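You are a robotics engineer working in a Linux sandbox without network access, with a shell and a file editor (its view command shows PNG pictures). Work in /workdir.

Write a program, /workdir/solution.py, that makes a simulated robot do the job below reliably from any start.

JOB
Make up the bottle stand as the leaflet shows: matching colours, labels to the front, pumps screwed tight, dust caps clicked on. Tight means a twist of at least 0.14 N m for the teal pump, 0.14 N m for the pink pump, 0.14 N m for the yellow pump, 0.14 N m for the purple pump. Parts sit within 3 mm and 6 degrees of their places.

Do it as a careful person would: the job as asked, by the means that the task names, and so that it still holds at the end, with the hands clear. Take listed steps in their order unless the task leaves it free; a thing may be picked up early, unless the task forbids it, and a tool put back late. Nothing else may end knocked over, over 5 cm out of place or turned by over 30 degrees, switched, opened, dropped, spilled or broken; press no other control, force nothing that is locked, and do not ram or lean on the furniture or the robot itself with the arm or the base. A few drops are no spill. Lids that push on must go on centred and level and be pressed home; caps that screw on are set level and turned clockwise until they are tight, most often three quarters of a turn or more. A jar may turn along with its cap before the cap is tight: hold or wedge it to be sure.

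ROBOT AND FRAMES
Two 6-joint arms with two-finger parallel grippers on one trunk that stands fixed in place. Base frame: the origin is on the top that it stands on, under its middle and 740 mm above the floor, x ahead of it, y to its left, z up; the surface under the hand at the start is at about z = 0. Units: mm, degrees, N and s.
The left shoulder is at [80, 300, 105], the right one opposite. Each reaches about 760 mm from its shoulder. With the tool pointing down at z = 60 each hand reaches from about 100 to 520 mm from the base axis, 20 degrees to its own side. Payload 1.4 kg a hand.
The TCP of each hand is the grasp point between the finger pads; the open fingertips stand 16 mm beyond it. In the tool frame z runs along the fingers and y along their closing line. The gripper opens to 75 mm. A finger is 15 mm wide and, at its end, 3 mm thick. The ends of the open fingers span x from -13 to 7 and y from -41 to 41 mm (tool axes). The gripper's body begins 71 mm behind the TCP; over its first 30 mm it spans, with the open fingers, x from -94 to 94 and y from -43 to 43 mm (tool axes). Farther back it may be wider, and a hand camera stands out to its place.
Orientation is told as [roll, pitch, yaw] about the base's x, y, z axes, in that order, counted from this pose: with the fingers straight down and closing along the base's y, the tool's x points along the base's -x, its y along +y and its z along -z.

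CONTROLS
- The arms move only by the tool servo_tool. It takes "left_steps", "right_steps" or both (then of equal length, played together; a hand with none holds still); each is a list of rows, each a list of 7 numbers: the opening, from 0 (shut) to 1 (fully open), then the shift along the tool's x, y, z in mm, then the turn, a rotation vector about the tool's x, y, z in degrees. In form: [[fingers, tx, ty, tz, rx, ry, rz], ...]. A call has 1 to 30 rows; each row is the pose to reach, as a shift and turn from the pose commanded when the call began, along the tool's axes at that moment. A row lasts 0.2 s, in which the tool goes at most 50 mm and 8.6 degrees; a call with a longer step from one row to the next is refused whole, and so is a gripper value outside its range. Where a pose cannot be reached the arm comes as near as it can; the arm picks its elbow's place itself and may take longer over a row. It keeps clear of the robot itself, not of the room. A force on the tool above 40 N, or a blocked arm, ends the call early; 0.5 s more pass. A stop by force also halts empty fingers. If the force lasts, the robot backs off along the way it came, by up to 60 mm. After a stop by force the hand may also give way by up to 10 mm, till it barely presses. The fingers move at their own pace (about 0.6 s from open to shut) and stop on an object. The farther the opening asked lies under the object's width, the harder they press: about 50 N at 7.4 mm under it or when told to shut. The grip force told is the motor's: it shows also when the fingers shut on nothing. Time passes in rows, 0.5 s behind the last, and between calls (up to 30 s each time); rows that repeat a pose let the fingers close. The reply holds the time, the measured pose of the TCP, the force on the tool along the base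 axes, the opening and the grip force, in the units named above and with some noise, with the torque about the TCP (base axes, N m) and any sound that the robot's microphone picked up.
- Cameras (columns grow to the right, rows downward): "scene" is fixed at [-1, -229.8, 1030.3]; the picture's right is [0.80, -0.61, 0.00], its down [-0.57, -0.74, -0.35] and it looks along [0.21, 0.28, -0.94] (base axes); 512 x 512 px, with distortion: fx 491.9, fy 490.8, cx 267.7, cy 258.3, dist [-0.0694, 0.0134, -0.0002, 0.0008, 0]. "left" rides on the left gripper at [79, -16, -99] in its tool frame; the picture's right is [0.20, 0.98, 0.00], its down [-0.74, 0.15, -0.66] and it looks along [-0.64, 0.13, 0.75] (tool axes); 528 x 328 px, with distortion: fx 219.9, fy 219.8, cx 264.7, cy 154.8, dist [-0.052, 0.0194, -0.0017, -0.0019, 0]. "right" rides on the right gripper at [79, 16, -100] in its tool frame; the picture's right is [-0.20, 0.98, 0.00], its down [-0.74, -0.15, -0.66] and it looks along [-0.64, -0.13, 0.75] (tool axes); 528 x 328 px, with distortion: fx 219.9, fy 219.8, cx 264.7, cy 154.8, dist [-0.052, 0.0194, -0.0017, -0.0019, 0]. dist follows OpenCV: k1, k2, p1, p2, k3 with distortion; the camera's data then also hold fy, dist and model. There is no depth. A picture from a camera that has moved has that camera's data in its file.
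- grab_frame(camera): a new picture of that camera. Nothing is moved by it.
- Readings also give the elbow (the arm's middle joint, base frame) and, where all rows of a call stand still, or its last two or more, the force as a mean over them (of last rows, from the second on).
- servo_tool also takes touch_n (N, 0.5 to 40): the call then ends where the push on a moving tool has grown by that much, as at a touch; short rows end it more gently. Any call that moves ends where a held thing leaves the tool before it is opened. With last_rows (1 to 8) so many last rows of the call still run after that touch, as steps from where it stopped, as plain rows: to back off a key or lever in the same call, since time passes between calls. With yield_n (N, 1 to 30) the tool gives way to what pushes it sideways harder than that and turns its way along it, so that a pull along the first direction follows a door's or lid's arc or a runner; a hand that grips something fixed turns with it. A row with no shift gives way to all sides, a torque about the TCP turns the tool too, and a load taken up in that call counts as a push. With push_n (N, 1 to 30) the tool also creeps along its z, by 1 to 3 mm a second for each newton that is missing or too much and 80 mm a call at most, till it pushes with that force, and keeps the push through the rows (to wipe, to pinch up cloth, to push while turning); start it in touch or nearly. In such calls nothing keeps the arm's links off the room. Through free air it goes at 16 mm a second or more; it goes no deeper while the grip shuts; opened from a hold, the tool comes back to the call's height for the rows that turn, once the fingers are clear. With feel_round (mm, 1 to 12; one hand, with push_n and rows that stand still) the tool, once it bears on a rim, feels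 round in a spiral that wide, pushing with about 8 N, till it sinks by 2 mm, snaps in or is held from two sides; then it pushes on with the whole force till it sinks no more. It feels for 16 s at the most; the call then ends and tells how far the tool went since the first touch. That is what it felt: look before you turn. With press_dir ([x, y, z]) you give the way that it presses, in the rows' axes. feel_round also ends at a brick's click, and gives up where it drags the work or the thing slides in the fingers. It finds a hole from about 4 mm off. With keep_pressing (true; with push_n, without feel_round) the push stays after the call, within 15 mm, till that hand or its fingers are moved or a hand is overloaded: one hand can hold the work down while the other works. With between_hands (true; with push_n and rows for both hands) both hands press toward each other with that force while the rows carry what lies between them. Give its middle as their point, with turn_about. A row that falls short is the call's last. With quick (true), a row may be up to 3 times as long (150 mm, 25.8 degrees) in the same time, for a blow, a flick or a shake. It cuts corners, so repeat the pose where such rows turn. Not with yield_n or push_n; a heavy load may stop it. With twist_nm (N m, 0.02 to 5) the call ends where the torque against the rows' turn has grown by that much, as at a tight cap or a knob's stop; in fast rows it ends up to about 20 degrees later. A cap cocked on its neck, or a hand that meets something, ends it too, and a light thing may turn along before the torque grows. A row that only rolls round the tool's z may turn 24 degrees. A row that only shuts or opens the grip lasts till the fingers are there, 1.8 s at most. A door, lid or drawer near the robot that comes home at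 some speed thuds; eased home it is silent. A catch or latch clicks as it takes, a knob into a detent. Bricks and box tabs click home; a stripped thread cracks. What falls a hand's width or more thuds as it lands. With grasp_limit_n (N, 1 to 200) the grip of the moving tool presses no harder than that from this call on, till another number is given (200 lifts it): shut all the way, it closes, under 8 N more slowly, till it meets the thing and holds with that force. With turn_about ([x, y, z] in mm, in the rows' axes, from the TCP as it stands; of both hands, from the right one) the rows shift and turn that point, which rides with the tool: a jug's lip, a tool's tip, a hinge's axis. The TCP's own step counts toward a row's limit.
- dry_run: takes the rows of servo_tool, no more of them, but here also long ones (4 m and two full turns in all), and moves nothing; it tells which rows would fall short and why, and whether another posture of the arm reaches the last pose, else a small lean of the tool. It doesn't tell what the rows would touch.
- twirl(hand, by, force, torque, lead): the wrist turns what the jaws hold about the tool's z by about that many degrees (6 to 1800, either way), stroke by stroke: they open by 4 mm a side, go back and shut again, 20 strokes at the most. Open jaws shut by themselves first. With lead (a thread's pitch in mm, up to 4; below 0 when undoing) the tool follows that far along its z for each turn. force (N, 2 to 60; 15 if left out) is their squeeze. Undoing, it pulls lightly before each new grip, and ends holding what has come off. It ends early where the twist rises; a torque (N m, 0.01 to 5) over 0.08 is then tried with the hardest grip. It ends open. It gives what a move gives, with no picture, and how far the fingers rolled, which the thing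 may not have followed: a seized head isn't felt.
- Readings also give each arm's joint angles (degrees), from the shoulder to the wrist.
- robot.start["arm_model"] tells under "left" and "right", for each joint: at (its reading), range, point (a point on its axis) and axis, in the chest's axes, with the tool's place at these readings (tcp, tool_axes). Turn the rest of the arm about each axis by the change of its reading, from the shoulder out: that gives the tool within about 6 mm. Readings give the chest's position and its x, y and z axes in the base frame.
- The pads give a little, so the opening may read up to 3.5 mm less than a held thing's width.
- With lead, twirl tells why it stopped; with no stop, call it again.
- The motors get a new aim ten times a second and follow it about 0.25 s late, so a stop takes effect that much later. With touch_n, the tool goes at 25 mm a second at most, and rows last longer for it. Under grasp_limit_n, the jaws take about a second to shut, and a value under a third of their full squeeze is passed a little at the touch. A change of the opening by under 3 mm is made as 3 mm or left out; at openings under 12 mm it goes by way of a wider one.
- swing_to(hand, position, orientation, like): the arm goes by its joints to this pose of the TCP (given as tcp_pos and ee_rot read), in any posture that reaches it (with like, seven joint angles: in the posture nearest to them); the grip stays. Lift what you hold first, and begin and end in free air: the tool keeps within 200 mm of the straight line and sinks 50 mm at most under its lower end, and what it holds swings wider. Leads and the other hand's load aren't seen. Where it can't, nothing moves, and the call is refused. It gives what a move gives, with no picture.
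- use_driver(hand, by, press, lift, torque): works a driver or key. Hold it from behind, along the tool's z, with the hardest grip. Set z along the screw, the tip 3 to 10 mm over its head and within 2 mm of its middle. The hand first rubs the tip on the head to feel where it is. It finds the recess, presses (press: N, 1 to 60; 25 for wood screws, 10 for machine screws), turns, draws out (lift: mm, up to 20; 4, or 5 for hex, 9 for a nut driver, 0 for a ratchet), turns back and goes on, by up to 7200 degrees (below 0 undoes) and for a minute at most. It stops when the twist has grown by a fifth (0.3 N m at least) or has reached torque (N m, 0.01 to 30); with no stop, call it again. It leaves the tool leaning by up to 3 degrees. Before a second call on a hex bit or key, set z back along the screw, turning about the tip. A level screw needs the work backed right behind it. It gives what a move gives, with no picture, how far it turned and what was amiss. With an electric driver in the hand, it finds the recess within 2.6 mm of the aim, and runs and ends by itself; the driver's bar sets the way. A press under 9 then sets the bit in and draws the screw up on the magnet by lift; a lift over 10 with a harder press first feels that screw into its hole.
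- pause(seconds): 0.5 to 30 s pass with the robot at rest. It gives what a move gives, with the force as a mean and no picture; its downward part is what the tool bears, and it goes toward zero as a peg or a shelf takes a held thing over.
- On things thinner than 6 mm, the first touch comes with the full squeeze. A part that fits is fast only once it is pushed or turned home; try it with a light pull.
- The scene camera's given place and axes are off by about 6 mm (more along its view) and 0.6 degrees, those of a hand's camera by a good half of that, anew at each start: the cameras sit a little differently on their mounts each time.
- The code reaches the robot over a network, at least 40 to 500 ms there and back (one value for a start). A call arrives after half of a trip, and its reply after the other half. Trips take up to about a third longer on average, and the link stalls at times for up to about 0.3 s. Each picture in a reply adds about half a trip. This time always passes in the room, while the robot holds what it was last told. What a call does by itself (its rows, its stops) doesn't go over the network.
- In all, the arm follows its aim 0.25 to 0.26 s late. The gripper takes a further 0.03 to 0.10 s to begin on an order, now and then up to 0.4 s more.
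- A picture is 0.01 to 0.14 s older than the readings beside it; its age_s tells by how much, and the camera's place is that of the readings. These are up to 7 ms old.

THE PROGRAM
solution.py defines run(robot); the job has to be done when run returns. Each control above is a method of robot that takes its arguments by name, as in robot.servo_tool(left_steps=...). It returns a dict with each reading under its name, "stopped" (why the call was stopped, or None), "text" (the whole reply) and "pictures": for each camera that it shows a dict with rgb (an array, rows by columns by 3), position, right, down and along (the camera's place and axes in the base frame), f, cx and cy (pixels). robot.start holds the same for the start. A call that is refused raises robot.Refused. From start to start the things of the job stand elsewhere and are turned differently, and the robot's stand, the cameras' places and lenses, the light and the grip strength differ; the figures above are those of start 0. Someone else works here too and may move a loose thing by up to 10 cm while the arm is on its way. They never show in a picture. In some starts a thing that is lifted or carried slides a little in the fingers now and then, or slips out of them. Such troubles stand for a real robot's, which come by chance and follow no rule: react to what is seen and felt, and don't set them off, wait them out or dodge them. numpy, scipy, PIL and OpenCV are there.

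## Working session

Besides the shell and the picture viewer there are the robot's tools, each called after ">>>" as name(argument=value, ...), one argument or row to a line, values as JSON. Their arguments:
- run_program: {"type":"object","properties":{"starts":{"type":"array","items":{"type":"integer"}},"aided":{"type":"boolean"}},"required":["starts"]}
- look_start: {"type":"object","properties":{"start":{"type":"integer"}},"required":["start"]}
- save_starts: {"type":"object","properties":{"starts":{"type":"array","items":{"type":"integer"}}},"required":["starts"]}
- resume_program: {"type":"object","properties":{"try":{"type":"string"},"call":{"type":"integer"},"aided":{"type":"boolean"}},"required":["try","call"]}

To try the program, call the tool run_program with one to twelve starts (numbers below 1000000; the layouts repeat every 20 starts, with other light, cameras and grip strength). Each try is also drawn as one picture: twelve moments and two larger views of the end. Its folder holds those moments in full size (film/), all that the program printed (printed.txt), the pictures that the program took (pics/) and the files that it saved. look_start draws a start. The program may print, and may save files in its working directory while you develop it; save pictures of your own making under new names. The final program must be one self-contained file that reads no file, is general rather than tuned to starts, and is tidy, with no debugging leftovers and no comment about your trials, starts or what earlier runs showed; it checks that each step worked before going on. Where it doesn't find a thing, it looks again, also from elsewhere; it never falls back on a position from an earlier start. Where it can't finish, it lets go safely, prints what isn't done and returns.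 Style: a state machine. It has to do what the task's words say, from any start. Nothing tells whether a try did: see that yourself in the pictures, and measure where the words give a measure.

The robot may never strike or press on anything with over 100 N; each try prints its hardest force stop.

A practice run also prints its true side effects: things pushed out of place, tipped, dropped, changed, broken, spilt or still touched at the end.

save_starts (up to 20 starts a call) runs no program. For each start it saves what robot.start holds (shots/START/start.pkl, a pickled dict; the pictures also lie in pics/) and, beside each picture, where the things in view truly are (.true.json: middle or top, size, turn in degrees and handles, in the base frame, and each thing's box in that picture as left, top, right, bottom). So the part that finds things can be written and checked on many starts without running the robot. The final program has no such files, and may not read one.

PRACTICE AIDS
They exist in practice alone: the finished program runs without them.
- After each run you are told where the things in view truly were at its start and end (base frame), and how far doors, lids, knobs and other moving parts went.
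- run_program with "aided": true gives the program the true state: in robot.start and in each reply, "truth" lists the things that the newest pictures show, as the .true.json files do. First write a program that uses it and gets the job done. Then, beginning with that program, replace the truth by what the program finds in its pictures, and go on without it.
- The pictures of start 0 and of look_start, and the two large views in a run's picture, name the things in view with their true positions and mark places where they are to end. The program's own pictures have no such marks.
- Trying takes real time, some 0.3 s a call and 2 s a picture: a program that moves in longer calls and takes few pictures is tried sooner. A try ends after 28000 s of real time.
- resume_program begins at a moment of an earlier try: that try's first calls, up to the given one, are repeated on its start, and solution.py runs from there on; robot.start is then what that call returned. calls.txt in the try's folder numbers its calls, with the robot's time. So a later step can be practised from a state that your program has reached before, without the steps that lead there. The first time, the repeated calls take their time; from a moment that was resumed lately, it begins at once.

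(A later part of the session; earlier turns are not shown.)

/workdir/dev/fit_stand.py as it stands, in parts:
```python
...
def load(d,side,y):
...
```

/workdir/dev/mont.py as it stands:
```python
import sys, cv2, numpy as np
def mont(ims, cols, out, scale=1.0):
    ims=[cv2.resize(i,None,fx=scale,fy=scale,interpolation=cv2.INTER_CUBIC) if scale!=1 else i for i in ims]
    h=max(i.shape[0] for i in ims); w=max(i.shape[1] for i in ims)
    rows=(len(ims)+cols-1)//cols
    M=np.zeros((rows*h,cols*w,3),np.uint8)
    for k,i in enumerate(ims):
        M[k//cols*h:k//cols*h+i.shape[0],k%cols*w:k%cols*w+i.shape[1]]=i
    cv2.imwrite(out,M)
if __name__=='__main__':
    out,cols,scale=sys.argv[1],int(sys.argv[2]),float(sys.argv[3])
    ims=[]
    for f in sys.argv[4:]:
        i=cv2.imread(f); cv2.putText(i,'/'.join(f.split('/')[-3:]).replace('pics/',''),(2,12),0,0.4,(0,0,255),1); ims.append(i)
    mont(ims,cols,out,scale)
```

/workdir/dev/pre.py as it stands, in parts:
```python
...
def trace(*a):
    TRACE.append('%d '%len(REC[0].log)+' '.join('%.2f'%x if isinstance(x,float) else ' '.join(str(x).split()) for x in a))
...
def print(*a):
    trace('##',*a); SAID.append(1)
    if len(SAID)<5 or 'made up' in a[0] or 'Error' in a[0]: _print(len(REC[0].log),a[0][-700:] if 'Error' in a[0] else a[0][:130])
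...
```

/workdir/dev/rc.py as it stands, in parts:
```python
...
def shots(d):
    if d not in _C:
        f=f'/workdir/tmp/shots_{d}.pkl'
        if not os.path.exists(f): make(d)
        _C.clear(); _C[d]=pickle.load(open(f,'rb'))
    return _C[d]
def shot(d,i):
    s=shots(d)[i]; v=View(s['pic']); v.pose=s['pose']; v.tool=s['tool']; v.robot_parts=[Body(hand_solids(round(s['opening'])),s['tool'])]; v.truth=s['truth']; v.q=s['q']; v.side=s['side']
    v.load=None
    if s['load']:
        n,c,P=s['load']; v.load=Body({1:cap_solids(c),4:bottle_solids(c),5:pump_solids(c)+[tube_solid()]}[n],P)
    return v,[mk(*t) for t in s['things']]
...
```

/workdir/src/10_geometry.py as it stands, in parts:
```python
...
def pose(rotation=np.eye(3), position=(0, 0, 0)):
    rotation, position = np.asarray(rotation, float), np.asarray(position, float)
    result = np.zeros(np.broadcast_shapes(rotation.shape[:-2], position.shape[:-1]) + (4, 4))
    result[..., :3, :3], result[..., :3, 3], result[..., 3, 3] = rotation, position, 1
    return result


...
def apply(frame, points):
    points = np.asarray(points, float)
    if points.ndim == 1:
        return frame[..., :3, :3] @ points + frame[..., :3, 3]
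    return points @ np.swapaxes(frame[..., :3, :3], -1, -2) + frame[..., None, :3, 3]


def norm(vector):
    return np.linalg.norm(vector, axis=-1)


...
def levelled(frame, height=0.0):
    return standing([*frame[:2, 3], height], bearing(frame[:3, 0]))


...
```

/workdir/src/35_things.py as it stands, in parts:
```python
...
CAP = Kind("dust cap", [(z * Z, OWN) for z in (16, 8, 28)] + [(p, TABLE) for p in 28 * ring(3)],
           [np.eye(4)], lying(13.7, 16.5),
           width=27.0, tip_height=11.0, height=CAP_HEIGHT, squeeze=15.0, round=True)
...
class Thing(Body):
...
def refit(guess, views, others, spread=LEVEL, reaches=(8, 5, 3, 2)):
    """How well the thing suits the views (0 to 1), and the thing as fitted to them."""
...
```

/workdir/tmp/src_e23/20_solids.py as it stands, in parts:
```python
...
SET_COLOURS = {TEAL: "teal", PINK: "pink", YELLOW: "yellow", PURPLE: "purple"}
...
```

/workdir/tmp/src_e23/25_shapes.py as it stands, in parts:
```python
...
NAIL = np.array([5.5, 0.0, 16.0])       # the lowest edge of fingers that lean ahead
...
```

```bash
cd /workdir; cat src/35_things.py
```

```text
# ---------------------------------------------------------------------------
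# The things of the job, and finding them
# ---------------------------------------------------------------------------

OWN = -1                    # stands for a thing's own colour


@dataclass(eq=False)
class Kind:
    """What things of one sort share. `probes` are points with the colour that they show when
    the thing is there; `rests` are the poses in which it can be at rest over the origin."""
    name: str
    probes: list
    rests: list
    fallen: list = ()
    width: float = 0.0
    tip_height: float = 0.0     # of the fingertips on it, when gripped
    height: float = 0.0
    squeeze: float = 0.0
    round: bool = False


def lying(height, middle, tilt=90):
    return [standing(height * Z, yaw) @ turn(1, tilt) @ shift(-middle * Z) for yaw in range(0, 360, 30)]


BOTTLE = Kind("bottle", [(80 * Z, OWN)] + [(p, OWN) for p in itertools.product((-16, 16), (-16, 16), (4, 68))],
              [turn(2, yaw) for yaw in range(0, 90, 15)], lying(20, 38),
              width=40.0, tip_height=40.0, height=BOTTLE_HEIGHT, squeeze=30.0)
PUMP = Kind("pump", [(16 * Z, OWN), (44 * Z, WHITE), (36 * Z, WHITE)] + [(p + 3 * Z, OWN) for p in 10 * ring(4)],
            [shift((HOLDER_TOP + lift) * Z) for lift in (0, 8)], lying(15.5, 10, 101),
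            width=27.0, tip_height=5.0, height=PUMP_HEIGHT, squeeze=25.0, round=True)
CAP = Kind("dust cap", [(z * Z, OWN) for z in (16, 8, 28)] + [(p, TABLE) for p in 28 * ring(3)],
           [np.eye(4)], lying(13.7, 16.5),
           width=27.0, tip_height=11.0, height=CAP_HEIGHT, squeeze=15.0, round=True)
STAND = Kind("stand", [], [], height=STAND_TOP)
HOLDER = Kind("pump holder", [((x, y, 72), OWN) for x in (-108, -55, 0, 55, 108) for y in (-20, 20)],
              [turn(2, yaw) for yaw in range(-90, 90, 5)], height=HOLDER_TOP)
LEAFLET = Kind("leaflet", [((x, y, 0), colour) for y in range(-200, 201, 50) for x, colour in ((12, OWN), (-12, TABLE))]
               + [((x, y, 0), TABLE) for x in (0, 12) for y in (-240, -225, 225, 240)],
               [turn(2, yaw) for yaw in range(-60, 61, 3)])


@dataclass(eq=False)
class Thing(Body):
    kind: Kind = None
    colour: int = WHITE
    clues: np.ndarray = field(default_factory=lambda: np.zeros(4))      # by face, for a label or a mouth
    lost: bool = True           # its pose, if any, is only where it was last seen
    searched_in_vain: bool = False

    @property
    def middle(self):
        return apply(self.pose, self.solids[0].centre)

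    @property
    def label_known(self):
        return self.kind is not BOTTLE or self.clues[0] - self.clues[1:].max() > 0.35

    @property
    def doubtful_sides(self):
        """Bearings from which a look would tell which way round the thing is."""
        normals = []
        if not self.label_known:
            normals = -(self.pose @ turn(2, 90 * np.argsort(-self.clues)[:2]))[:, :3, 0]
        if self.kind is CAP and 45 < tilt_of(self.pose) < 135 and self.clues[0] - self.clues[1] < 1.2:
            normals = [self.pose[:3, 2], -self.pose[:3, 2]]
        return [bearing(normal) for normal in normals if normal[2] > -0.5]

    @property
    def name(self):
        return f"{SET_COLOURS.get(self.colour, '')} {self.kind.name}".strip()

    def distance(self, points):
        local = apply(inverse(self.pose), points)
        return np.min([solid.distance(local) for solid in self.solids], 0)

    def cuts_into(self, other):
        return other.distance(apply(self.pose, self.corners)).min() < -4.5 or (
            other.kind is self.kind and norm(other.middle - self.middle) < 20)

    def underlies(self, points):
        """Whether each point lies over or in the thing, seen from above."""
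        local = apply(inverse(self.pose), points)
        return ((local > self.corners.min(0)) & (local < self.corners.max(0)))[..., :2].all(-1)

    def at(self, where):
        return Thing(self.solids, where, self.kind, self.colour, self.clues.copy())

    def take_place_of(self, found):
        """Adopt a fitted pose; one that is all but upright is taken as upright."""
        self.pose, self.clues, self.lost = found.pose, found.clues, False
        if tilt_of(self.pose) < 5:
            centre, height = self.solids[0].centre, self.pose[2, 3]
            upright = standing(found.middle, bearing(self.pose[:3, 0])) @ shift(-centre)
            self.pose = levelled(upright, height if height > 6 else 0.0)


def tumbled(thing):
    """Poses at any angle and height over the origin, as of a part that has fallen on other things."""
    rests = [standing(height * Z, yaw) @ turn(1, tilt) @ turn(2, roll)
             for height in range(22, 125, 8) for tilt in np.arange(0, 181, 22.5)
             for yaw in np.linspace(0, 360, int(15 * np.sin(np.radians(tilt))) + 1, endpoint=False)
             for roll in ((0,) if thing.kind.round else (0, 45))]
    return np.array(rests) @ shift(-thing.solids[0].centre)


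def patch(thing, view, others):
    """Pixels on and round a thing, with the colour and the body (0: the thing) due at each."""
    local = apply(inverse(view.pose) @ thing.pose, thing.corners)
    outline = view.pixels_of(local)
    pixels = outline.min(0) + np.mgrid[-0.2:1.2:26j, -0.2:1.2:26j].reshape(2, -1).T * np.ptp(outline, axis=0)
    pixels = pixels[view.shows(pixels) & (local[:, 2].min() > 20)]
    return pixels, *view.cast(pixels, [thing, *others, *view.robot_parts])[1:]


def agreement(thing, views, others):
    """How well the thing's colour fills its outline and no more (0 to 1)."""
    overlap = evidence = 0.0
    for view in views:
        pixels, colour, owner = patch(thing, view, others)
        seen = sample(view.colours[thing.colour], pixels) / 255
        due = (owner == 0) & (colour == thing.colour)
        weight = (owner == 0).sum() / 250 * min(1, 250 / norm(view.eye - thing.middle)) ** 2
        overlap += weight * seen[due].sum() / (due.sum() + seen[(owner <= 0) & ~due].sum() + 1)
        evidence += weight
    return overlap / (evidence + 0.02)


def shown_gone(thing, view, others):
    """Whether a view from near by has bare table where the thing should be."""
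    pixels, _, owner = patch(thing, view, others)
    if (owner == 0).sum() < 100 or norm(view.eye - thing.middle) > 400:
        return False
    bare = sample(view.colours[TABLE], pixels[owner == 0]).mean() / 255
    return bare > (0.85 if thing.kind is CAP else 0.3)


class Votes:
    """Maps over the table of the colours that the views see through points at given heights."""

    CELL = 4.0

    def __init__(self, views, middle=(340, 0), reach=(340, 760)):
        self.views, self.levels = views, {}
        cells = np.mgrid[-reach[0]:reach[0]:self.CELL, -reach[1]:reach[1]:self.CELL, 0:1]
        self.grid = np.moveaxis(cells[..., 0], 0, -1) + [*middle, 0]

    def level(self, height):
        if height not in self.levels:
            points = (self.grid + height * Z).reshape(-1, 3)
            sums = np.zeros((TABLE + 1, len(points)), np.float32)
            for view in self.views:
                local = apply(inverse(view.pose), points)
                pixels = view.pixels_of(local)
                shown = np.flatnonzero(view.shows(pixels) & (local[:, 2] > 20))
                weight = (250 / np.clip(norm(local[shown]) * 220 / view.focal[0], 250, None)) ** 2
                for colour, mask in view.colours.items():
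                    sums[colour, shown] += weight * sample(mask, pixels[shown]) / 255
            sums[DARK] *= 0.2
            total = sums.sum(0) - np.minimum(sums[WHITE], sums[GREY])
            self.levels[height] = (sums / (total + 0.3)).reshape((-1,) + self.grid.shape[:2])
        return self.levels[height]

    def score(self, thing, rest):
        """For each cell, how well the votes suit the thing at rest there."""
        total = 0
        for point, colour in thing.kind.probes:
            point, colour = apply(rest, point), thing.colour if colour == OWN else colour
            shares = self.level(round(point[2]))
            cells = (self.grid + point - self.grid[0, 0]) / self.CELL
            total += sample(shares[colour] - shares[TABLE] * (colour != TABLE), cells[..., 1::-1])
        return cv2.GaussianBlur(total / len(thing.kind.probes), (0, 0), 1.2)

    def guesses(self, thing, rests, others, places, count=3):
        """The thing at so many of the likeliest vacant places, in the `count` likeliest rests at each."""
        @functools.lru_cache(maxsize=None)
        def vacant(height):
            return np.all([other.distance(self.grid + height * Z) > 4 for other in others], 0)

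        heights = apply(np.array(rests), thing.solids[0].centre)[:, 2].round()
        scores = np.array([self.score(thing, rest) * vacant(height) for rest, height in zip(rests, heights)])
        best = scores.max(0)
        for _ in range(places):
            cell = np.unravel_index(best.argmax(), best.shape)
            if best[cell] > 0.12:
                for index in np.argsort(-scores[(slice(None), *cell)])[:count]:
                    yield Thing(thing.solids, shift(self.grid[cell]) @ rests[index], thing.kind, thing.colour)
                best[norm(self.grid - self.grid[cell]) < 25] = 0


def nearest_views(point, views, count=6):
    """The views that show a point from nearest."""
    def distance(view):
        return norm(view.eye - point) + 1000 * (not view.sees(point[None], [])[0])

    return sorted(views, key=distance)[:count]


def read_label(bottle, views, others):
    """Weigh, face by face, how much label the views show, and turn the bottle's pose to suit."""
    spots = np.mgrid[-20:-19, -13:13:6j, 31:62:6j].reshape(3, -1).T
    for quarter, view in itertools.product(range(4), views):
        face = bottle.pose @ turn(2, 90 * quarter)
        points = apply(face, spots)
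        facing = unit(points - view.eye) @ face[:3, 0]
        white, grey, own = (sample(view.colours[colour], view.project(points)) / 255
                            for colour in (WHITE, GREY, bottle.colour))
        bottle.clues[quarter] += np.mean(view.sees(points, others) * (facing > 0.2) * facing
                                         * (2 * np.maximum(white, grey) - own))
    quarters = bottle.clues.argmax()
    bottle.pose, bottle.clues = bottle.pose @ turn(2, 90 * quarters), np.roll(bottle.clues, -quarters)


def sag_of(bottle, view, others):
    """How much farther down than it should the colour of a held bottle reaches in a view."""
    outline, sags = Outline(view, Body(bottle.solids[:1], bottle.pose), []), np.arange(-20, 31)
    border = apply(bottle.pose, outline.points)
    foot = border[dot(unit(view.project(border - Z) - outline.pixels), outline.normals) > 0.8]
    points = (foot - sags[:, None, None] * Z).reshape(-1, 3)
    votes = (sample(view.colours[bottle.colour], view.project(points)) / 255 - 0.5) * view.sees(points, others)
    return sags[np.argmax(votes.reshape(len(sags), len(foot)).sum(1).cumsum() - 0.5 * abs(sags))]


def read_mouth(cap, views, others):
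    """Weigh, end by end, how hollow a cap looks from near by, and turn its pose over to suit."""
    ends = [np.eye(4), shift(CAP_HEIGHT * Z) @ turn(1, 180)]
    spots = np.vstack([radius * ring(16) for radius in (3, 6, 8.5, 12.3)]) - 0.3 * Z
    for end, view in itertools.product(range(2), views):
        face = cap.pose @ ends[end]
        points, way = apply(face, spots), face[:3, 3] - view.eye
        if unit(way) @ face[:3, 2] > 0.3 and norm(way) < 280 and view.sees(points, others).all():
            inside, edge = np.split(sample(view.image, view.project(points)).sum(-1), [-16])
            darkest, lightest = np.percentile(inside, [15, 85]) / np.percentile(edge, 75)
            shade = (0.96 - darkest) * (1 if tilt_of(face) > 135 else -1)
            cap.clues[end] += np.clip([(lightest - darkest - 0.04) / 0.03, 15 * shade], -1, 1).mean()
            trace("mouth", end, norm(way), unit(way) @ face[:3, 2], darkest, lightest - darkest)
    if cap.clues[1] > cap.clues[0] + 0.35 * (tilt_of(cap.pose) < 45):
        cap.pose, cap.clues = cap.pose @ ends[1], cap.clues[[1, 0, 2, 3]]


# How freely a fit may move a thing
LEVEL, UNTILTED = (5, 5, 0.3, 0, 0, 12), (3, 3, 3, 0, 0, 12)
LOOSE, FREE = (5, 5, 4, 3, 3, 12), (6, 6, 6, 12, 12, 12)
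FAR_REACHES = (12, 8, 5, 3, 3)
FAIR, GOOD = 0.48, 0.72


def refit(guess, views, others, spread=LEVEL, reaches=(8, 5, 3, 2)):
    """How well the thing suits the views (0 to 1), and the thing as fitted to them."""
    plain = Body(guess.solids if guess.label_known else guess.solids[:-1], guess.pose)
    fit = fit_body(plain, views, others, spread, reaches, shift(guess.middle))
    found = guess.at(fit.pose)
    if found.kind is BOTTLE:
        read_label(found, views, others)
    filled = 1.0 if found.kind is LEAFLET else agreement(found, views, others)
    return np.sqrt(fit.support * filled), found


def clashes(thing, others):
    """Whether a thing would cut into the table, the stand, the leaflet or a thing of its own colour."""
    return apply(thing.pose, thing.corners)[:, 2].min() < -4 or any(
        thing.cuts_into(other) for other in others if other.colour in (WHITE, thing.colour))


def best_fit(guesses, views, others, spread):
    """The best of the fits from several first guesses; the first good one will do.
    A part that seems to lie is also tried end for end."""
    best = 0.0, None
    for guess in guesses:
        near = nearest_views(guess.middle, views)
        results = [refit(guess, near, others, spread, FAR_REACHES)]
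        score, found = results[0]
        if score > FAIR and 30 < tilt_of(found.pose):
            turned = found.pose @ shift(2 * found.solids[0].centre) @ turn(1, 180)
            results.append(refit(guess.at(turned), near, others, spread))
        best = max([best, *(result for result in results if not clashes(result[1], others))],
                   key=lambda result: result[0])
        if best[0] > GOOD:
            break
    return best


def search(thing, votes, others, hunches=()):
    """The thing in the pose in which the views show it best, or None. Odd poses need more proof.
    With hunches of its pose the views are taken to be near ones, which can tell any pose."""
    kind, best = thing.kind, (FAIR, None)
    spread = LOOSE if kind is PUMP else LEVEL
    trials = [((Thing(thing.solids, hunch, kind, thing.colour) for hunch in hunches), LOOSE, 0.0),
              (votes.guesses(thing, kind.rests, others, 24 if kind is CAP else 6), spread, 0.0)]
    if kind.fallen:
        trials.append((votes.guesses(thing, kind.fallen, others, 6), spread, 0.08))
        if hunches:
            trials.append((votes.guesses(thing, tumbled(thing), others, 4, 30), FREE, 0.2))
    for guesses, spread, handicap in trials:
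        score, found = best_fit(guesses, votes.views, others, spread)
        best = max(best, (score - handicap, found), key=lambda entry: entry[0])
        if best[0] > 0.6:
            break
    return best[1]


def stand_guesses(view):
    """Stand poses that would explain two colour patches of the picture as two of its tabs."""
    eye, tabs = view.pose[:3, 3], []
    for colour in SET_COLOURS:
        _, _, stats, centres = cv2.connectedComponentsWithStats(np.uint8(view.colours[colour] > 127))
        largest = [index for index in np.argsort(-stats[:, 4])[1:9] if stats[index, 4] > 8]
        tabs += [(colour, point) for point in view.on_level(centres[largest], STAND_TOP)]
    for (first, a), (second, b) in itertools.combinations(tabs, 2):
        scale = (second - first) * POCKET_PITCH / (norm(a - b) + 1e-6)
        if 0.6 < scale < 1.6:
            yield (standing(eye + scale * (a - eye), bearing(a - b) - 90)
                   @ shift([42, (first - 1.5) * POCKET_PITCH, -STAND_TOP]))


def stand_likeness(view, poses):
    """For each pose, how much of the stand's pattern of tabs on white the picture shows there."""
    tabs = [((x, (1.5 - colour) * POCKET_PITCH + y, STAND_TOP), colour)
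            for colour in SET_COLOURS for x in (-47, -37) for y in (-13, 0, 13)]
    white = [((x, y * POCKET_PITCH * 0.97, STAND_TOP), WHITE) for x in (-42, 0, 34) for y in range(-2, 3)]
    table = [((x, y * POCKET_PITCH, 17), TABLE) for x in (-100, 85) for y in range(-2, 3)]
    points, colours = (np.array(column) for column in zip(*tabs, *white, *table))
    return view.share_of(colours, np.swapaxes(view.project(apply(poses, points)), 0, 1)).mean(0)


def spot_stand(view, stand, others):
    """Find the stand anywhere in one picture, whose camera pose may be well off."""
    guesses = np.array(list(stand_guesses(view)))
    if not len(guesses):
        return None
    guess = guesses[stand_likeness(view, guesses).argmax()]
    moved = [Body(other.solids, guess @ inverse(stand.pose) @ other.pose) for other in others]
    rough = fit_body(Body(stand.solids, guess), [view], moved, (20, 20, 20, 6, 6, 6), (8, 6, 4, 3))
    fit = fit_body(Body(stand.solids, rough.pose), [view], moved, (20, 20, 20, 5, 5, 5), (2, 2), view.pose)
    sound = fit.support > 0.65 and fit.matched > 150 and tilt_of(fit.pose) < 14
    return fit if sound and stand_likeness(view, fit.pose[None])[0] > 0.55 else None
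```

```bash
cd /workdir; cat dev/rc.py dev/lib.py; cat dev/t47.py; cat runs/0[12]*/trace.txt | grep -o "heard: [a-z ,]*" | sort | uniq -c; nproc; ls tmp/*.pkl | head -50
```

```text
# cache of the looks of a run: python rc.py RUN...; load with shots(RUN)
import sys,pickle,os
from mock import *
def make(d):
    from rp import replay
    M,j,shots=replay(d,10**6); log=j.robot.log; out={}
    for i,(v,things) in shots.items():
        ld=v.robot_parts[1] if len(v.robot_parts)>1 else None
        out[i]=dict(pic=log[i-1][2]['pictures'][v.arm.side],side=v.arm.side,pose=v.pose,tool=v.tool,q=v.q,truth=log[i-1][2].get('truth'),opening=[r[v.arm.side+'_opening'] for n,k,r in log[:i] if n=='servo_tool'][-1],
            things=[(t.kind.name,t.colour,t.pose,t.clues) for t in things],load=None if ld is None else (len(ld.solids),ld.solids[0].colour,ld.pose))
    pickle.dump(out,open(f'/workdir/tmp/shots_{d}.pkl','wb'))
def mk(name,colour,P,clues=None):
    kind,sol={'stand':(STAND,lambda c:stand_solids()),'leaflet':(LEAFLET,lambda c:leaflet_solids()),'pump holder':(HOLDER,lambda c:holder_solids()),'bottle':(BOTTLE,bottle_solids),'pump':(PUMP,pump_solids),'dust cap':(CAP,cap_solids)}[name]
    t=Thing(sol(colour),P,kind,colour); t.lost=False
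    if clues is not None: t.clues=clues.copy()
    return t
_C={}
def shots(d):
    if d not in _C:
        f=f'/workdir/tmp/shots_{d}.pkl'
        if not os.path.exists(f): make(d)
        _C.clear(); _C[d]=pickle.load(open(f,'rb'))
    return _C[d]
def shot(d,i):
    s=shots(d)[i]; v=View(s['pic']); v.pose=s['pose']; v.tool=s['tool']; v.robot_parts=[Body(hand_solids(round(s['opening'])),s['tool'])]; v.truth=s['truth']; v.q=s['q']; v.side=s['side']
    v.load=None
    if s['load']:
        n,c,P=s['load']; v.load=Body({1:cap_solids(c),4:bottle_solids(c),5:pump_solids(c)+[tube_solid()]}[n],P)
    return v,[mk(*t) for t in s['things']]
def draw(d,i,s=1,box_=None,snap=2):
    v,things=shot(d,i); return show(v,things+[v.load]*bool(v.load),s=s,box_=box_,flip=True,snap=snap)
def sheet(items,cols=3,**k):
    ims=[draw(*it,**k) for it in items]; ims+=[0*ims[0]]*(-len(ims)%cols)
    cv2.imwrite('/workdir/tmp/a.png',np.vstack([np.hstack(ims[i:i+cols]) for i in range(0,len(ims),cols)]))
if __name__=='__main__':
    for d in sys.argv[1:]: make(d)
import glob,pickle,sys,time,json
for _f in sorted(glob.glob('/workdir/src/[0-8]*.py')): exec(compile(open(_f).read(),_f,'exec'))
def trace(*a): pass
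sys.path.insert(0,'/workdir/dev')
from mont import mont
np.set_printoptions(precision=2,suppress=True,linewidth=200)
def show(view,bodies,others=(),s=2,box_=None,snap=2,flip=False):
    im=cv2.resize((view.image[...,::-1]*255).clip(0,255).astype(np.uint8),None,fx=s,fy=s,interpolation=cv2.INTER_CUBIC); allp=[]
    for b in bodies:
        o=Outline(view,b,[x for x in list(bodies)+list(others) if x is not b]); P=o.pixels.copy(); allp.append(P)
        if snap:
            o.snap(snap)
            for u in o.pixels[o.found]: cv2.circle(im,tuple(((u+.5)*s-.5).round().astype(int).tolist()),1,(0,255,0),-1)
        for u in P: cv2.circle(im,tuple(((u+.5)*s-.5).round().astype(int).tolist()),1,(0,0,255),-1)
    if box_ is not None:
        if np.ndim(box_)==0:
            P=np.vstack(allp); c=(P.mean(0) if len(P) else view.size/2); c=np.clip(c,box_,view.size-box_); box_=[c[0]-box_,c[1]-box_,c[0]+box_,c[1]+box_]
        x0,y0,x1,y1=(int(v*s) for v in box_); im=im[y0:y1,x0:x1]
    return im[::-1,::-1].copy() if flip else im
PAL={TEAL:(128,128,0),PINK:(160,120,255),YELLOW:(0,220,255),PURPLE:(200,50,130),WHITE:(255,255,255),GREY:(0,200,0),DARK:(50,50,50),WOOD:(30,80,150),TABLE:(200,120,60)}
def classimg(view):
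    im=np.zeros(view.image.shape,np.uint8)
    for c in (TABLE,DARK,WHITE,GREY,WOOD,TEAL,PINK,YELLOW,PURPLE): im[view.colours[c]>127]=PAL[c]
    return im
# how well sight_load finds the height of the load
from rc import *
import types
D=pickle.load(open('/workdir/tmp/loads.pkl','rb'))
want=[int(a) for a in sys.argv[1:]]
for n0 in want:
    res=[];ids=[]
    for d,i,s,z,tl in [x for x in D if x[2]['load'][0]==n0][::1 if n0==4 else 2]:
        n,c,P=s['load']; v=View(s['pic']); v.pose=s['pose']; v.tool=s['tool']; things=[mk(*t) for t in s['things']]; row=[]
        for off in (0,-3,3,6,10,16):
            v.robot_parts=[Body(hand_solids(round(s['opening'])),s['tool'])]
            v.arm=types.SimpleNamespace(load=mk({1:'dust cap',4:'bottle',5:'pump'}[n],c,P),hold=inverse(s['tool'])@raised(P,z-P[2,3]+off),opening=s['opening'])
            Cell.sight_load(types.SimpleNamespace(known=lambda:things),v); row.append((s['tool']@v.arm.hold)[2,3]-z)
        res.append(row); ids.append((d[1:3]+'/'+d[-2:],i))
    res=np.array(res); dev=res-np.median(res,1,keepdims=True)
    print(n0,len(res),'bad vs truth',(abs(res)>3.5).sum(0),'inconsistent',(abs(dev)>1.5).sum(0))
    if os.environ.get('V'):
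        for k in np.flatnonzero((abs(res)>3.5).any(1))[:int(os.environ['V'])]: print(ids[k],res[k].round())
    144 heard: snap
     31 heard: thud
      1 heard: thud, thud, thud
2
tmp/cal1.pkl
tmp/cal_021_start40.pkl
tmp/cal_021_start50.pkl
tmp/found0.pkl
tmp/found1.pkl
tmp/found10.pkl
tmp/found11.pkl
tmp/found12.pkl
tmp/found13.pkl
tmp/found14.pkl
tmp/found15.pkl
tmp/found16.pkl
tmp/found17.pkl
tmp/found18.pkl
tmp/found19.pkl
tmp/found2.pkl
tmp/found3.pkl
tmp/found4.pkl
tmp/found5.pkl
tmp/found6.pkl
tmp/found7.pkl
tmp/found8.pkl
tmp/found9.pkl
tmp/held.pkl
tmp/hollow.pkl
tmp/loads.pkl
tmp/shots_021_start40.pkl
tmp/shots_021_start41.pkl
tmp/shots_021_start46.pkl
tmp/shots_021_start48.pkl
tmp/shots_021_start50.pkl
tmp/shots_021_start54.pkl
tmp/shots_022_start42.pkl
tmp/shots_022_start43.pkl
tmp/shots_022_start44.pkl
tmp/shots_022_start45.pkl
tmp/shots_022_start47.pkl
tmp/shots_022_start51.pkl
tmp/shots_022_start52.pkl
tmp/shots_022_start53.pkl
tmp/shots_023_start55.pkl
tmp/shots_023_start56.pkl
tmp/shots_023_start57.pkl
tmp/shots_023_start58.pkl
tmp/shots_023_start59.pkl
tmp/shots_025_start76.pkl
tmp/shots_025_start77.pkl
tmp/shots_027_start110.pkl
tmp/shots_027_start94.pkl
tmp/standposes.pkl
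```

```bash
cd /workdir; cat > dev/t60.py <<'EOF'
# inspect from two heights
from rc import *
import re
COL={v:k for k,v in SET_COLOURS.items()}
rows=[]
for f in sorted(glob.glob('/workdir/tmp/shots_*.pkl')):
    d=f.split('shots_')[1][:-4]
    for l in open(f'/workdir/runs/{d}/trace.txt'):
        m=re.match(r'(\d+) seat (\w+) (\w+) ([\d.]+) \[(.*?)\]',l)
        if not m or int(m[1]) not in shots(d): continue
        v,things=shot(d,int(m[1])); stand=things[0]
        if m[3]=='cap':
            c=[t for t in things if t.kind is CAP and t.pose[2,3]>90]
            if not c: continue
            part=min(c,key=lambda t:norm(t.middle-apply(v.tool,NAIL))); h=11+70.5+19.2
        else:
            c=[t for t in things if t.kind.name==m[3] and t.colour==COL[m[2]]]
            if not c: continue
            part=c[0]; h=11+70.5*(m[3]=='pump')
        others=[t for t in things if t is not part]; r=[]
        tr=[t for t in v.truth or [] if m[3] in t['name'] and (m[3]=='cap' or m[2] in t['name']) and 'holder' not in t['name'] and 'stand' not in t['name']]
        tz=tr[0]['centre'][2]-{'pump':75,'bottle':55}[m[3]] if tr and m[3]!='cap' else 0
        for dz in (0,7.5):
            s,found=refit(Thing(part.solids,levelled(part.pose,h+dz),part.kind,part.colour),[v],others,(0.5,0.5,6,0.3,0.3,1))
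            r+=[s,found.pose[2,3]-h]
        rows.append((d,int(m[1]),m[3],tz,*r))
pickle.dump(rows,open('/workdir/tmp/t60.pkl','wb'))
for k in ('bottle','pump','cap'):
    R=np.array([r[3:] for r in rows if r[2]==k]); ids=[r[:2] for r in rows if r[2]==k]
    z=np.where(R[:,1]>=R[:,3],R[:,2],R[:,4]); e=z-R[:,0]
    print(k,len(R),'err pct',np.percentile(e,[0,5,50,95,100]))
    for i in np.flatnonzero(abs(e)>3): print('  ',ids[i],R[i])
    for st in (0,1):
        S=R[(R[:,0]>4)==st]
        if len(S):
            two=abs(S[:,2]-S[:,4])>3; print('  proud' if st else '  home',len(S),'two minima',two.sum(),'margin',np.sort((S[two,1]-S[two,3])*(1-2*st))[:8])
EOF
cd dev; time python t60.py
```

```text
bottle 205 err pct [-4.96 -1.31 -0.03  0.79  7.53]
   ('021_start46', 1093) [ 0.    0.62 -4.5   0.62 -3.85]
   ('021_start48', 819) [ 0.    0.46 -4.96  0.45 -4.77]
   ('021_start48', 832) [0.   0.26 7.53 0.26 7.84]
   ('021_start48', 834) [0.   0.33 2.9  0.36 4.08]
   ('021_start48', 892) [ 0.    0.34 -3.56  0.31 -2.74]
   ('021_start48', 963) [0.   0.33 2.24 0.36 3.23]
   ('021_start48', 965) [ 0.    0.26 -3.82  0.28 -3.58]
   ('023_start55', 493) [ 0.    0.57 -1.78  0.58  7.13]
  home 205 two minima 52 margin [-0.02  0.    0.    0.    0.    0.    0.    0.  ]
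pump 256 err pct [-3.82 -0.42  0.65 12.33 15.01]
   ('021_start40', 896) [0.   0.   0.   0.5  7.53]
   ('021_start40', 934) [ 0.    0.    0.    0.4  12.22]
   ('021_start40', 950) [ 0.    0.    0.    0.49 10.54]
   ('021_start40', 954) [ 0.    0.55 -0.01  0.59  9.24]
   ('021_start40', 970) [ 0.    0.    0.    0.41 12.06]
   ('021_start40', 972) [0.   0.   0.   0.31 7.5 ]
   ('021_start40', 974) [ 0.    0.43 -0.    0.46 10.29]
   ('021_start40', 986) [ 0.    0.    0.    0.36 12.26]
   ('021_start40', 988) [0.   0.   0.   0.22 7.5 ]
   ('021_start40', 1002) [ 0.    0.    0.    0.45 11.71]
   ('021_start40', 1006) [ 0.    0.39 -0.02  0.59  9.25]
   ('021_start40', 1018) [ 0.    0.    0.    0.39 13.  ]
   ('021_start40', 1034) [ 0.    0.    0.    0.51 11.39]
   ('021_start40', 1038) [ 0.    0.55 -0.    0.56  9.77]
   ('021_start40', 1050) [ 0.    0.    0.    0.49 11.64]
   ('021_start40', 1054) [ 0.    0.55 -0.01  0.57  9.51]
   ('021_start40', 1066) [ 0.    0.    0.    0.39 12.64]
   ('021_start40', 1068) [0.   0.   0.   0.26 7.5 ]
   ('021_start40', 1070) [ 0.    0.42 -0.    0.43  9.84]
   ('021_start48', 1004) [ 0.    0.    0.    0.39 12.55]
   ('021_start48', 1006) [0.   0.   0.   0.3  9.01]
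   ('021_start48', 1020) [ 0.    0.    0.    0.3  14.43]
   ('021_start48', 1036) [ 0.    0.    0.    0.34 12.66]
   ('021_start48', 1040) [0.   0.   0.   0.29 7.5 ]
   ('021_start48', 1054) [ 0.    0.    0.    0.19 15.01]
   ('021_start48', 1056) [0.   0.   0.   0.36 9.94]
   ('021_start48', 1077) [ 0.    0.    0.    0.29 13.3 ]
   ('021_start48', 1079) [0.   0.   0.   0.5  9.24]
   ('021_start48', 1083) [ 0.    0.    0.    0.31 13.27]
   ('021_start50', 901) [0.   0.   0.   0.48 9.09]
   ('021_start50', 1015) [ 0.    0.    0.    0.48 12.76]
   ('021_start50', 1042) [ 0.    0.    0.    0.51 11.41]
   ('021_start50', 1049) [ 0.    0.    0.    0.5  12.73]
   ('021_start50', 1068) [ 0.   0.   0.   0.5 12.2]
   ('021_start50', 1077) [0.   0.   0.   0.5  9.28]
   ('021_start50', 1097) [ 0.    0.    0.    0.45 12.72]
   ('021_start50', 1120) [ 0.    0.    0.    0.37 11.12]
   ('021_start50', 1127) [ 0.    0.    0.    0.48 12.77]
   ('021_start50', 1147) [ 0.    0.    0.    0.47 12.62]
   ('021_start54', 831) [0.   0.   0.   0.21 7.49]
   ('022_start52', 424) [0.   0.87 4.55 0.87 4.66]
   ('023_start59', 896) [8.   0.83 4.05 0.84 4.18]
  home 181 two minima 99 margin [-0.51 -0.51 -0.5  -0.5  -0.5  -0.5  -0.5  -0.49]
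  proud 75 two minima 0 margin []
cap 216 err pct [-0.88 -0.24  0.76  1.99  2.93]
  home 216 two minima 21 margin [0.09 0.13 0.14 0.17 0.18 0.19 0.19 0.19]
real	1m3.304s
user	1m1.823s
sys	0m2.399s
```

```bash
cd /workdir; python - <<'EOF'
import pickle,numpy as np
np.set_printoptions(precision=2,suppress=True,linewidth=200)
rows=[r for r in pickle.load(open('tmp/t60.pkl','rb')) if r[2]=='pump' and r[4]>.6]
R=np.array([r[3:] for r in rows]);two=abs(R[:,2]-R[:,4])>3
print(len(R),two.sum(),np.sort(R[two,1]-R[two,3]))
z=np.where(R[:,1]>=R[:,3],R[:,2],R[:,4]); print(np.sort(z[R[:,0]<4])[-10:],np.sort(z[R[:,0]>4])[:10])
EOF
grep "seat" runs/030_start106/trace.txt | head -8; grep "seat" runs/030_start108/trace.txt | head -8;  grep "^42[0-9] seat" runs/022_start52/trace.txt; cat runs/02[67]*/trace.txt | grep "seat .* pump" | sed 's/\[/ /' | awk '{print $8}' | sort -n | tr '\n' ' '
```

```text
164 10 [0.06 0.07 0.11 0.21 0.24 0.25 0.26 0.27 0.28 0.3 ]
[1.63 1.64 1.7  1.74 1.85 1.85 1.97 2.13 2.29 4.66] [4.18 6.67 7.3  7.35 7.44 7.52 7.57 7.58 7.59 7.6 ]
194 seat yellow bottle 0.77 [ 0.43 -0.02 -0.76 -0.07 0.11 -0.12] [0.71 0. 0. 0. ]
227 seat yellow pump 0.85 [ 0.16 -0.21 8.36 -0.01 0.05 0. ] [0. 0. 0. 0.]
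243 seat yellow pump 0.82 [0. 0.03 8.35 0.03 0.04 0. ] [0. 0. 0. 0.]
245 seat yellow pump 0.68 [ 0.08 0.44 1.7 -0.12 0.06 0. ] [0. 0. 0. 0.]
872 seat yellow pump 0.00 [ 0.03 -0.03 5.06 0. 0. 0. ] [0. 0. 0. 0.]
874 seat yellow pump 0.00 [ 0.01 0.02 0.44 -0. 0. -0. ] [0. 0. 0. 0.]
876 seat yellow pump 0.00 [ 0.04 -0.08 -0.81 0.02 0.01 -0. ] [0. 0. 0. 0.]
1920 seat yellow pump 0.84 [ 0.38 -0.15 7.24 -0.01 0.05 -0. ] [0. 0. 0. 0.]
184 seat yellow bottle 0.89 [-0.33 0.08 -0.61 0.1 0.17 0.86] [ 0. 0. 0. -0.6]
188 seat yellow bottle 0.79 [ 0.1 -0.29 0.2 -0.01 0.03 -0.52] [1.05 0. 0. 0. ]
228 seat yellow pump 0.86 [-0.05 0.7 8.1 -0.13 -0.07 0. ] [0. 0. 0. 0.]
245 seat yellow pump 0.86 [-0.04 0.44 8.1 -0.11 -0.01 -0. ] [0. 0. 0. 0.]
247 seat yellow pump 0.66 [-0. -0.06 1.86 -0.01 -0.02 0. ] [0. 0. 0. 0.]
1306 seat yellow pump 0.64 [-0.03 -0.47 1.78 0.03 -0.02 0. ] [0. 0. 0. 0.]
424 seat pink pump 0.87 [ 0.31 -0.42 4.57 0.04 -0.03 -0. ] [0. 0. 0. 0.]
426 seat pink pump 0.90 [ 0.09 0.22 1.06 -0. 0.02 -0. ] [0. 0. 0. 0.]
-0.6 -0.02 0.39 0.42 0.42 0.43 0.48 0.51 0.54 0.55 0.6 0.6 0.61 0.62 0.68 0.7 0.71 0.75 0.77 0.78 0.79 0.79 0.82 0.82 0.84 0.86 0.86 0.86 0.86 0.87 0.88 0.89 0.92 0.92 0.92 0.93 0.93 0.93 0.94 0.98 1. 1.01 1.04 1.05 1.08 1.08 1.09 1.09 1.12 1.21 1.26 1.28 1.28 1.3 1.36 1.39 1.39 1.42 1.47 1.49 1.5 1.57 1.78 2.07 7.32 7.66 7.76 7.97 7.99 8.04 8.09 8.12 8.14 8.24 8.27 8.28 8.3 8.31 8.34 8.35 8.38 8.38 8.41 8.45 8.47 8.49 8.52 8.54 8.55 8.56 8.57 8.61 8.62 8.64 8.66 8.66 8.67 8.67 8.73 8.75 8.77 8.79 8.8 8.8 8.8 8.81 8.82 8.84 8.84 8.86 8.86 8.86 8.87 8.87 8.92 8.93 8.93 8.94 8.96 9. 9.08 9.11 9.16 9.22 9.24 9.42 9.46 9.57 
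```

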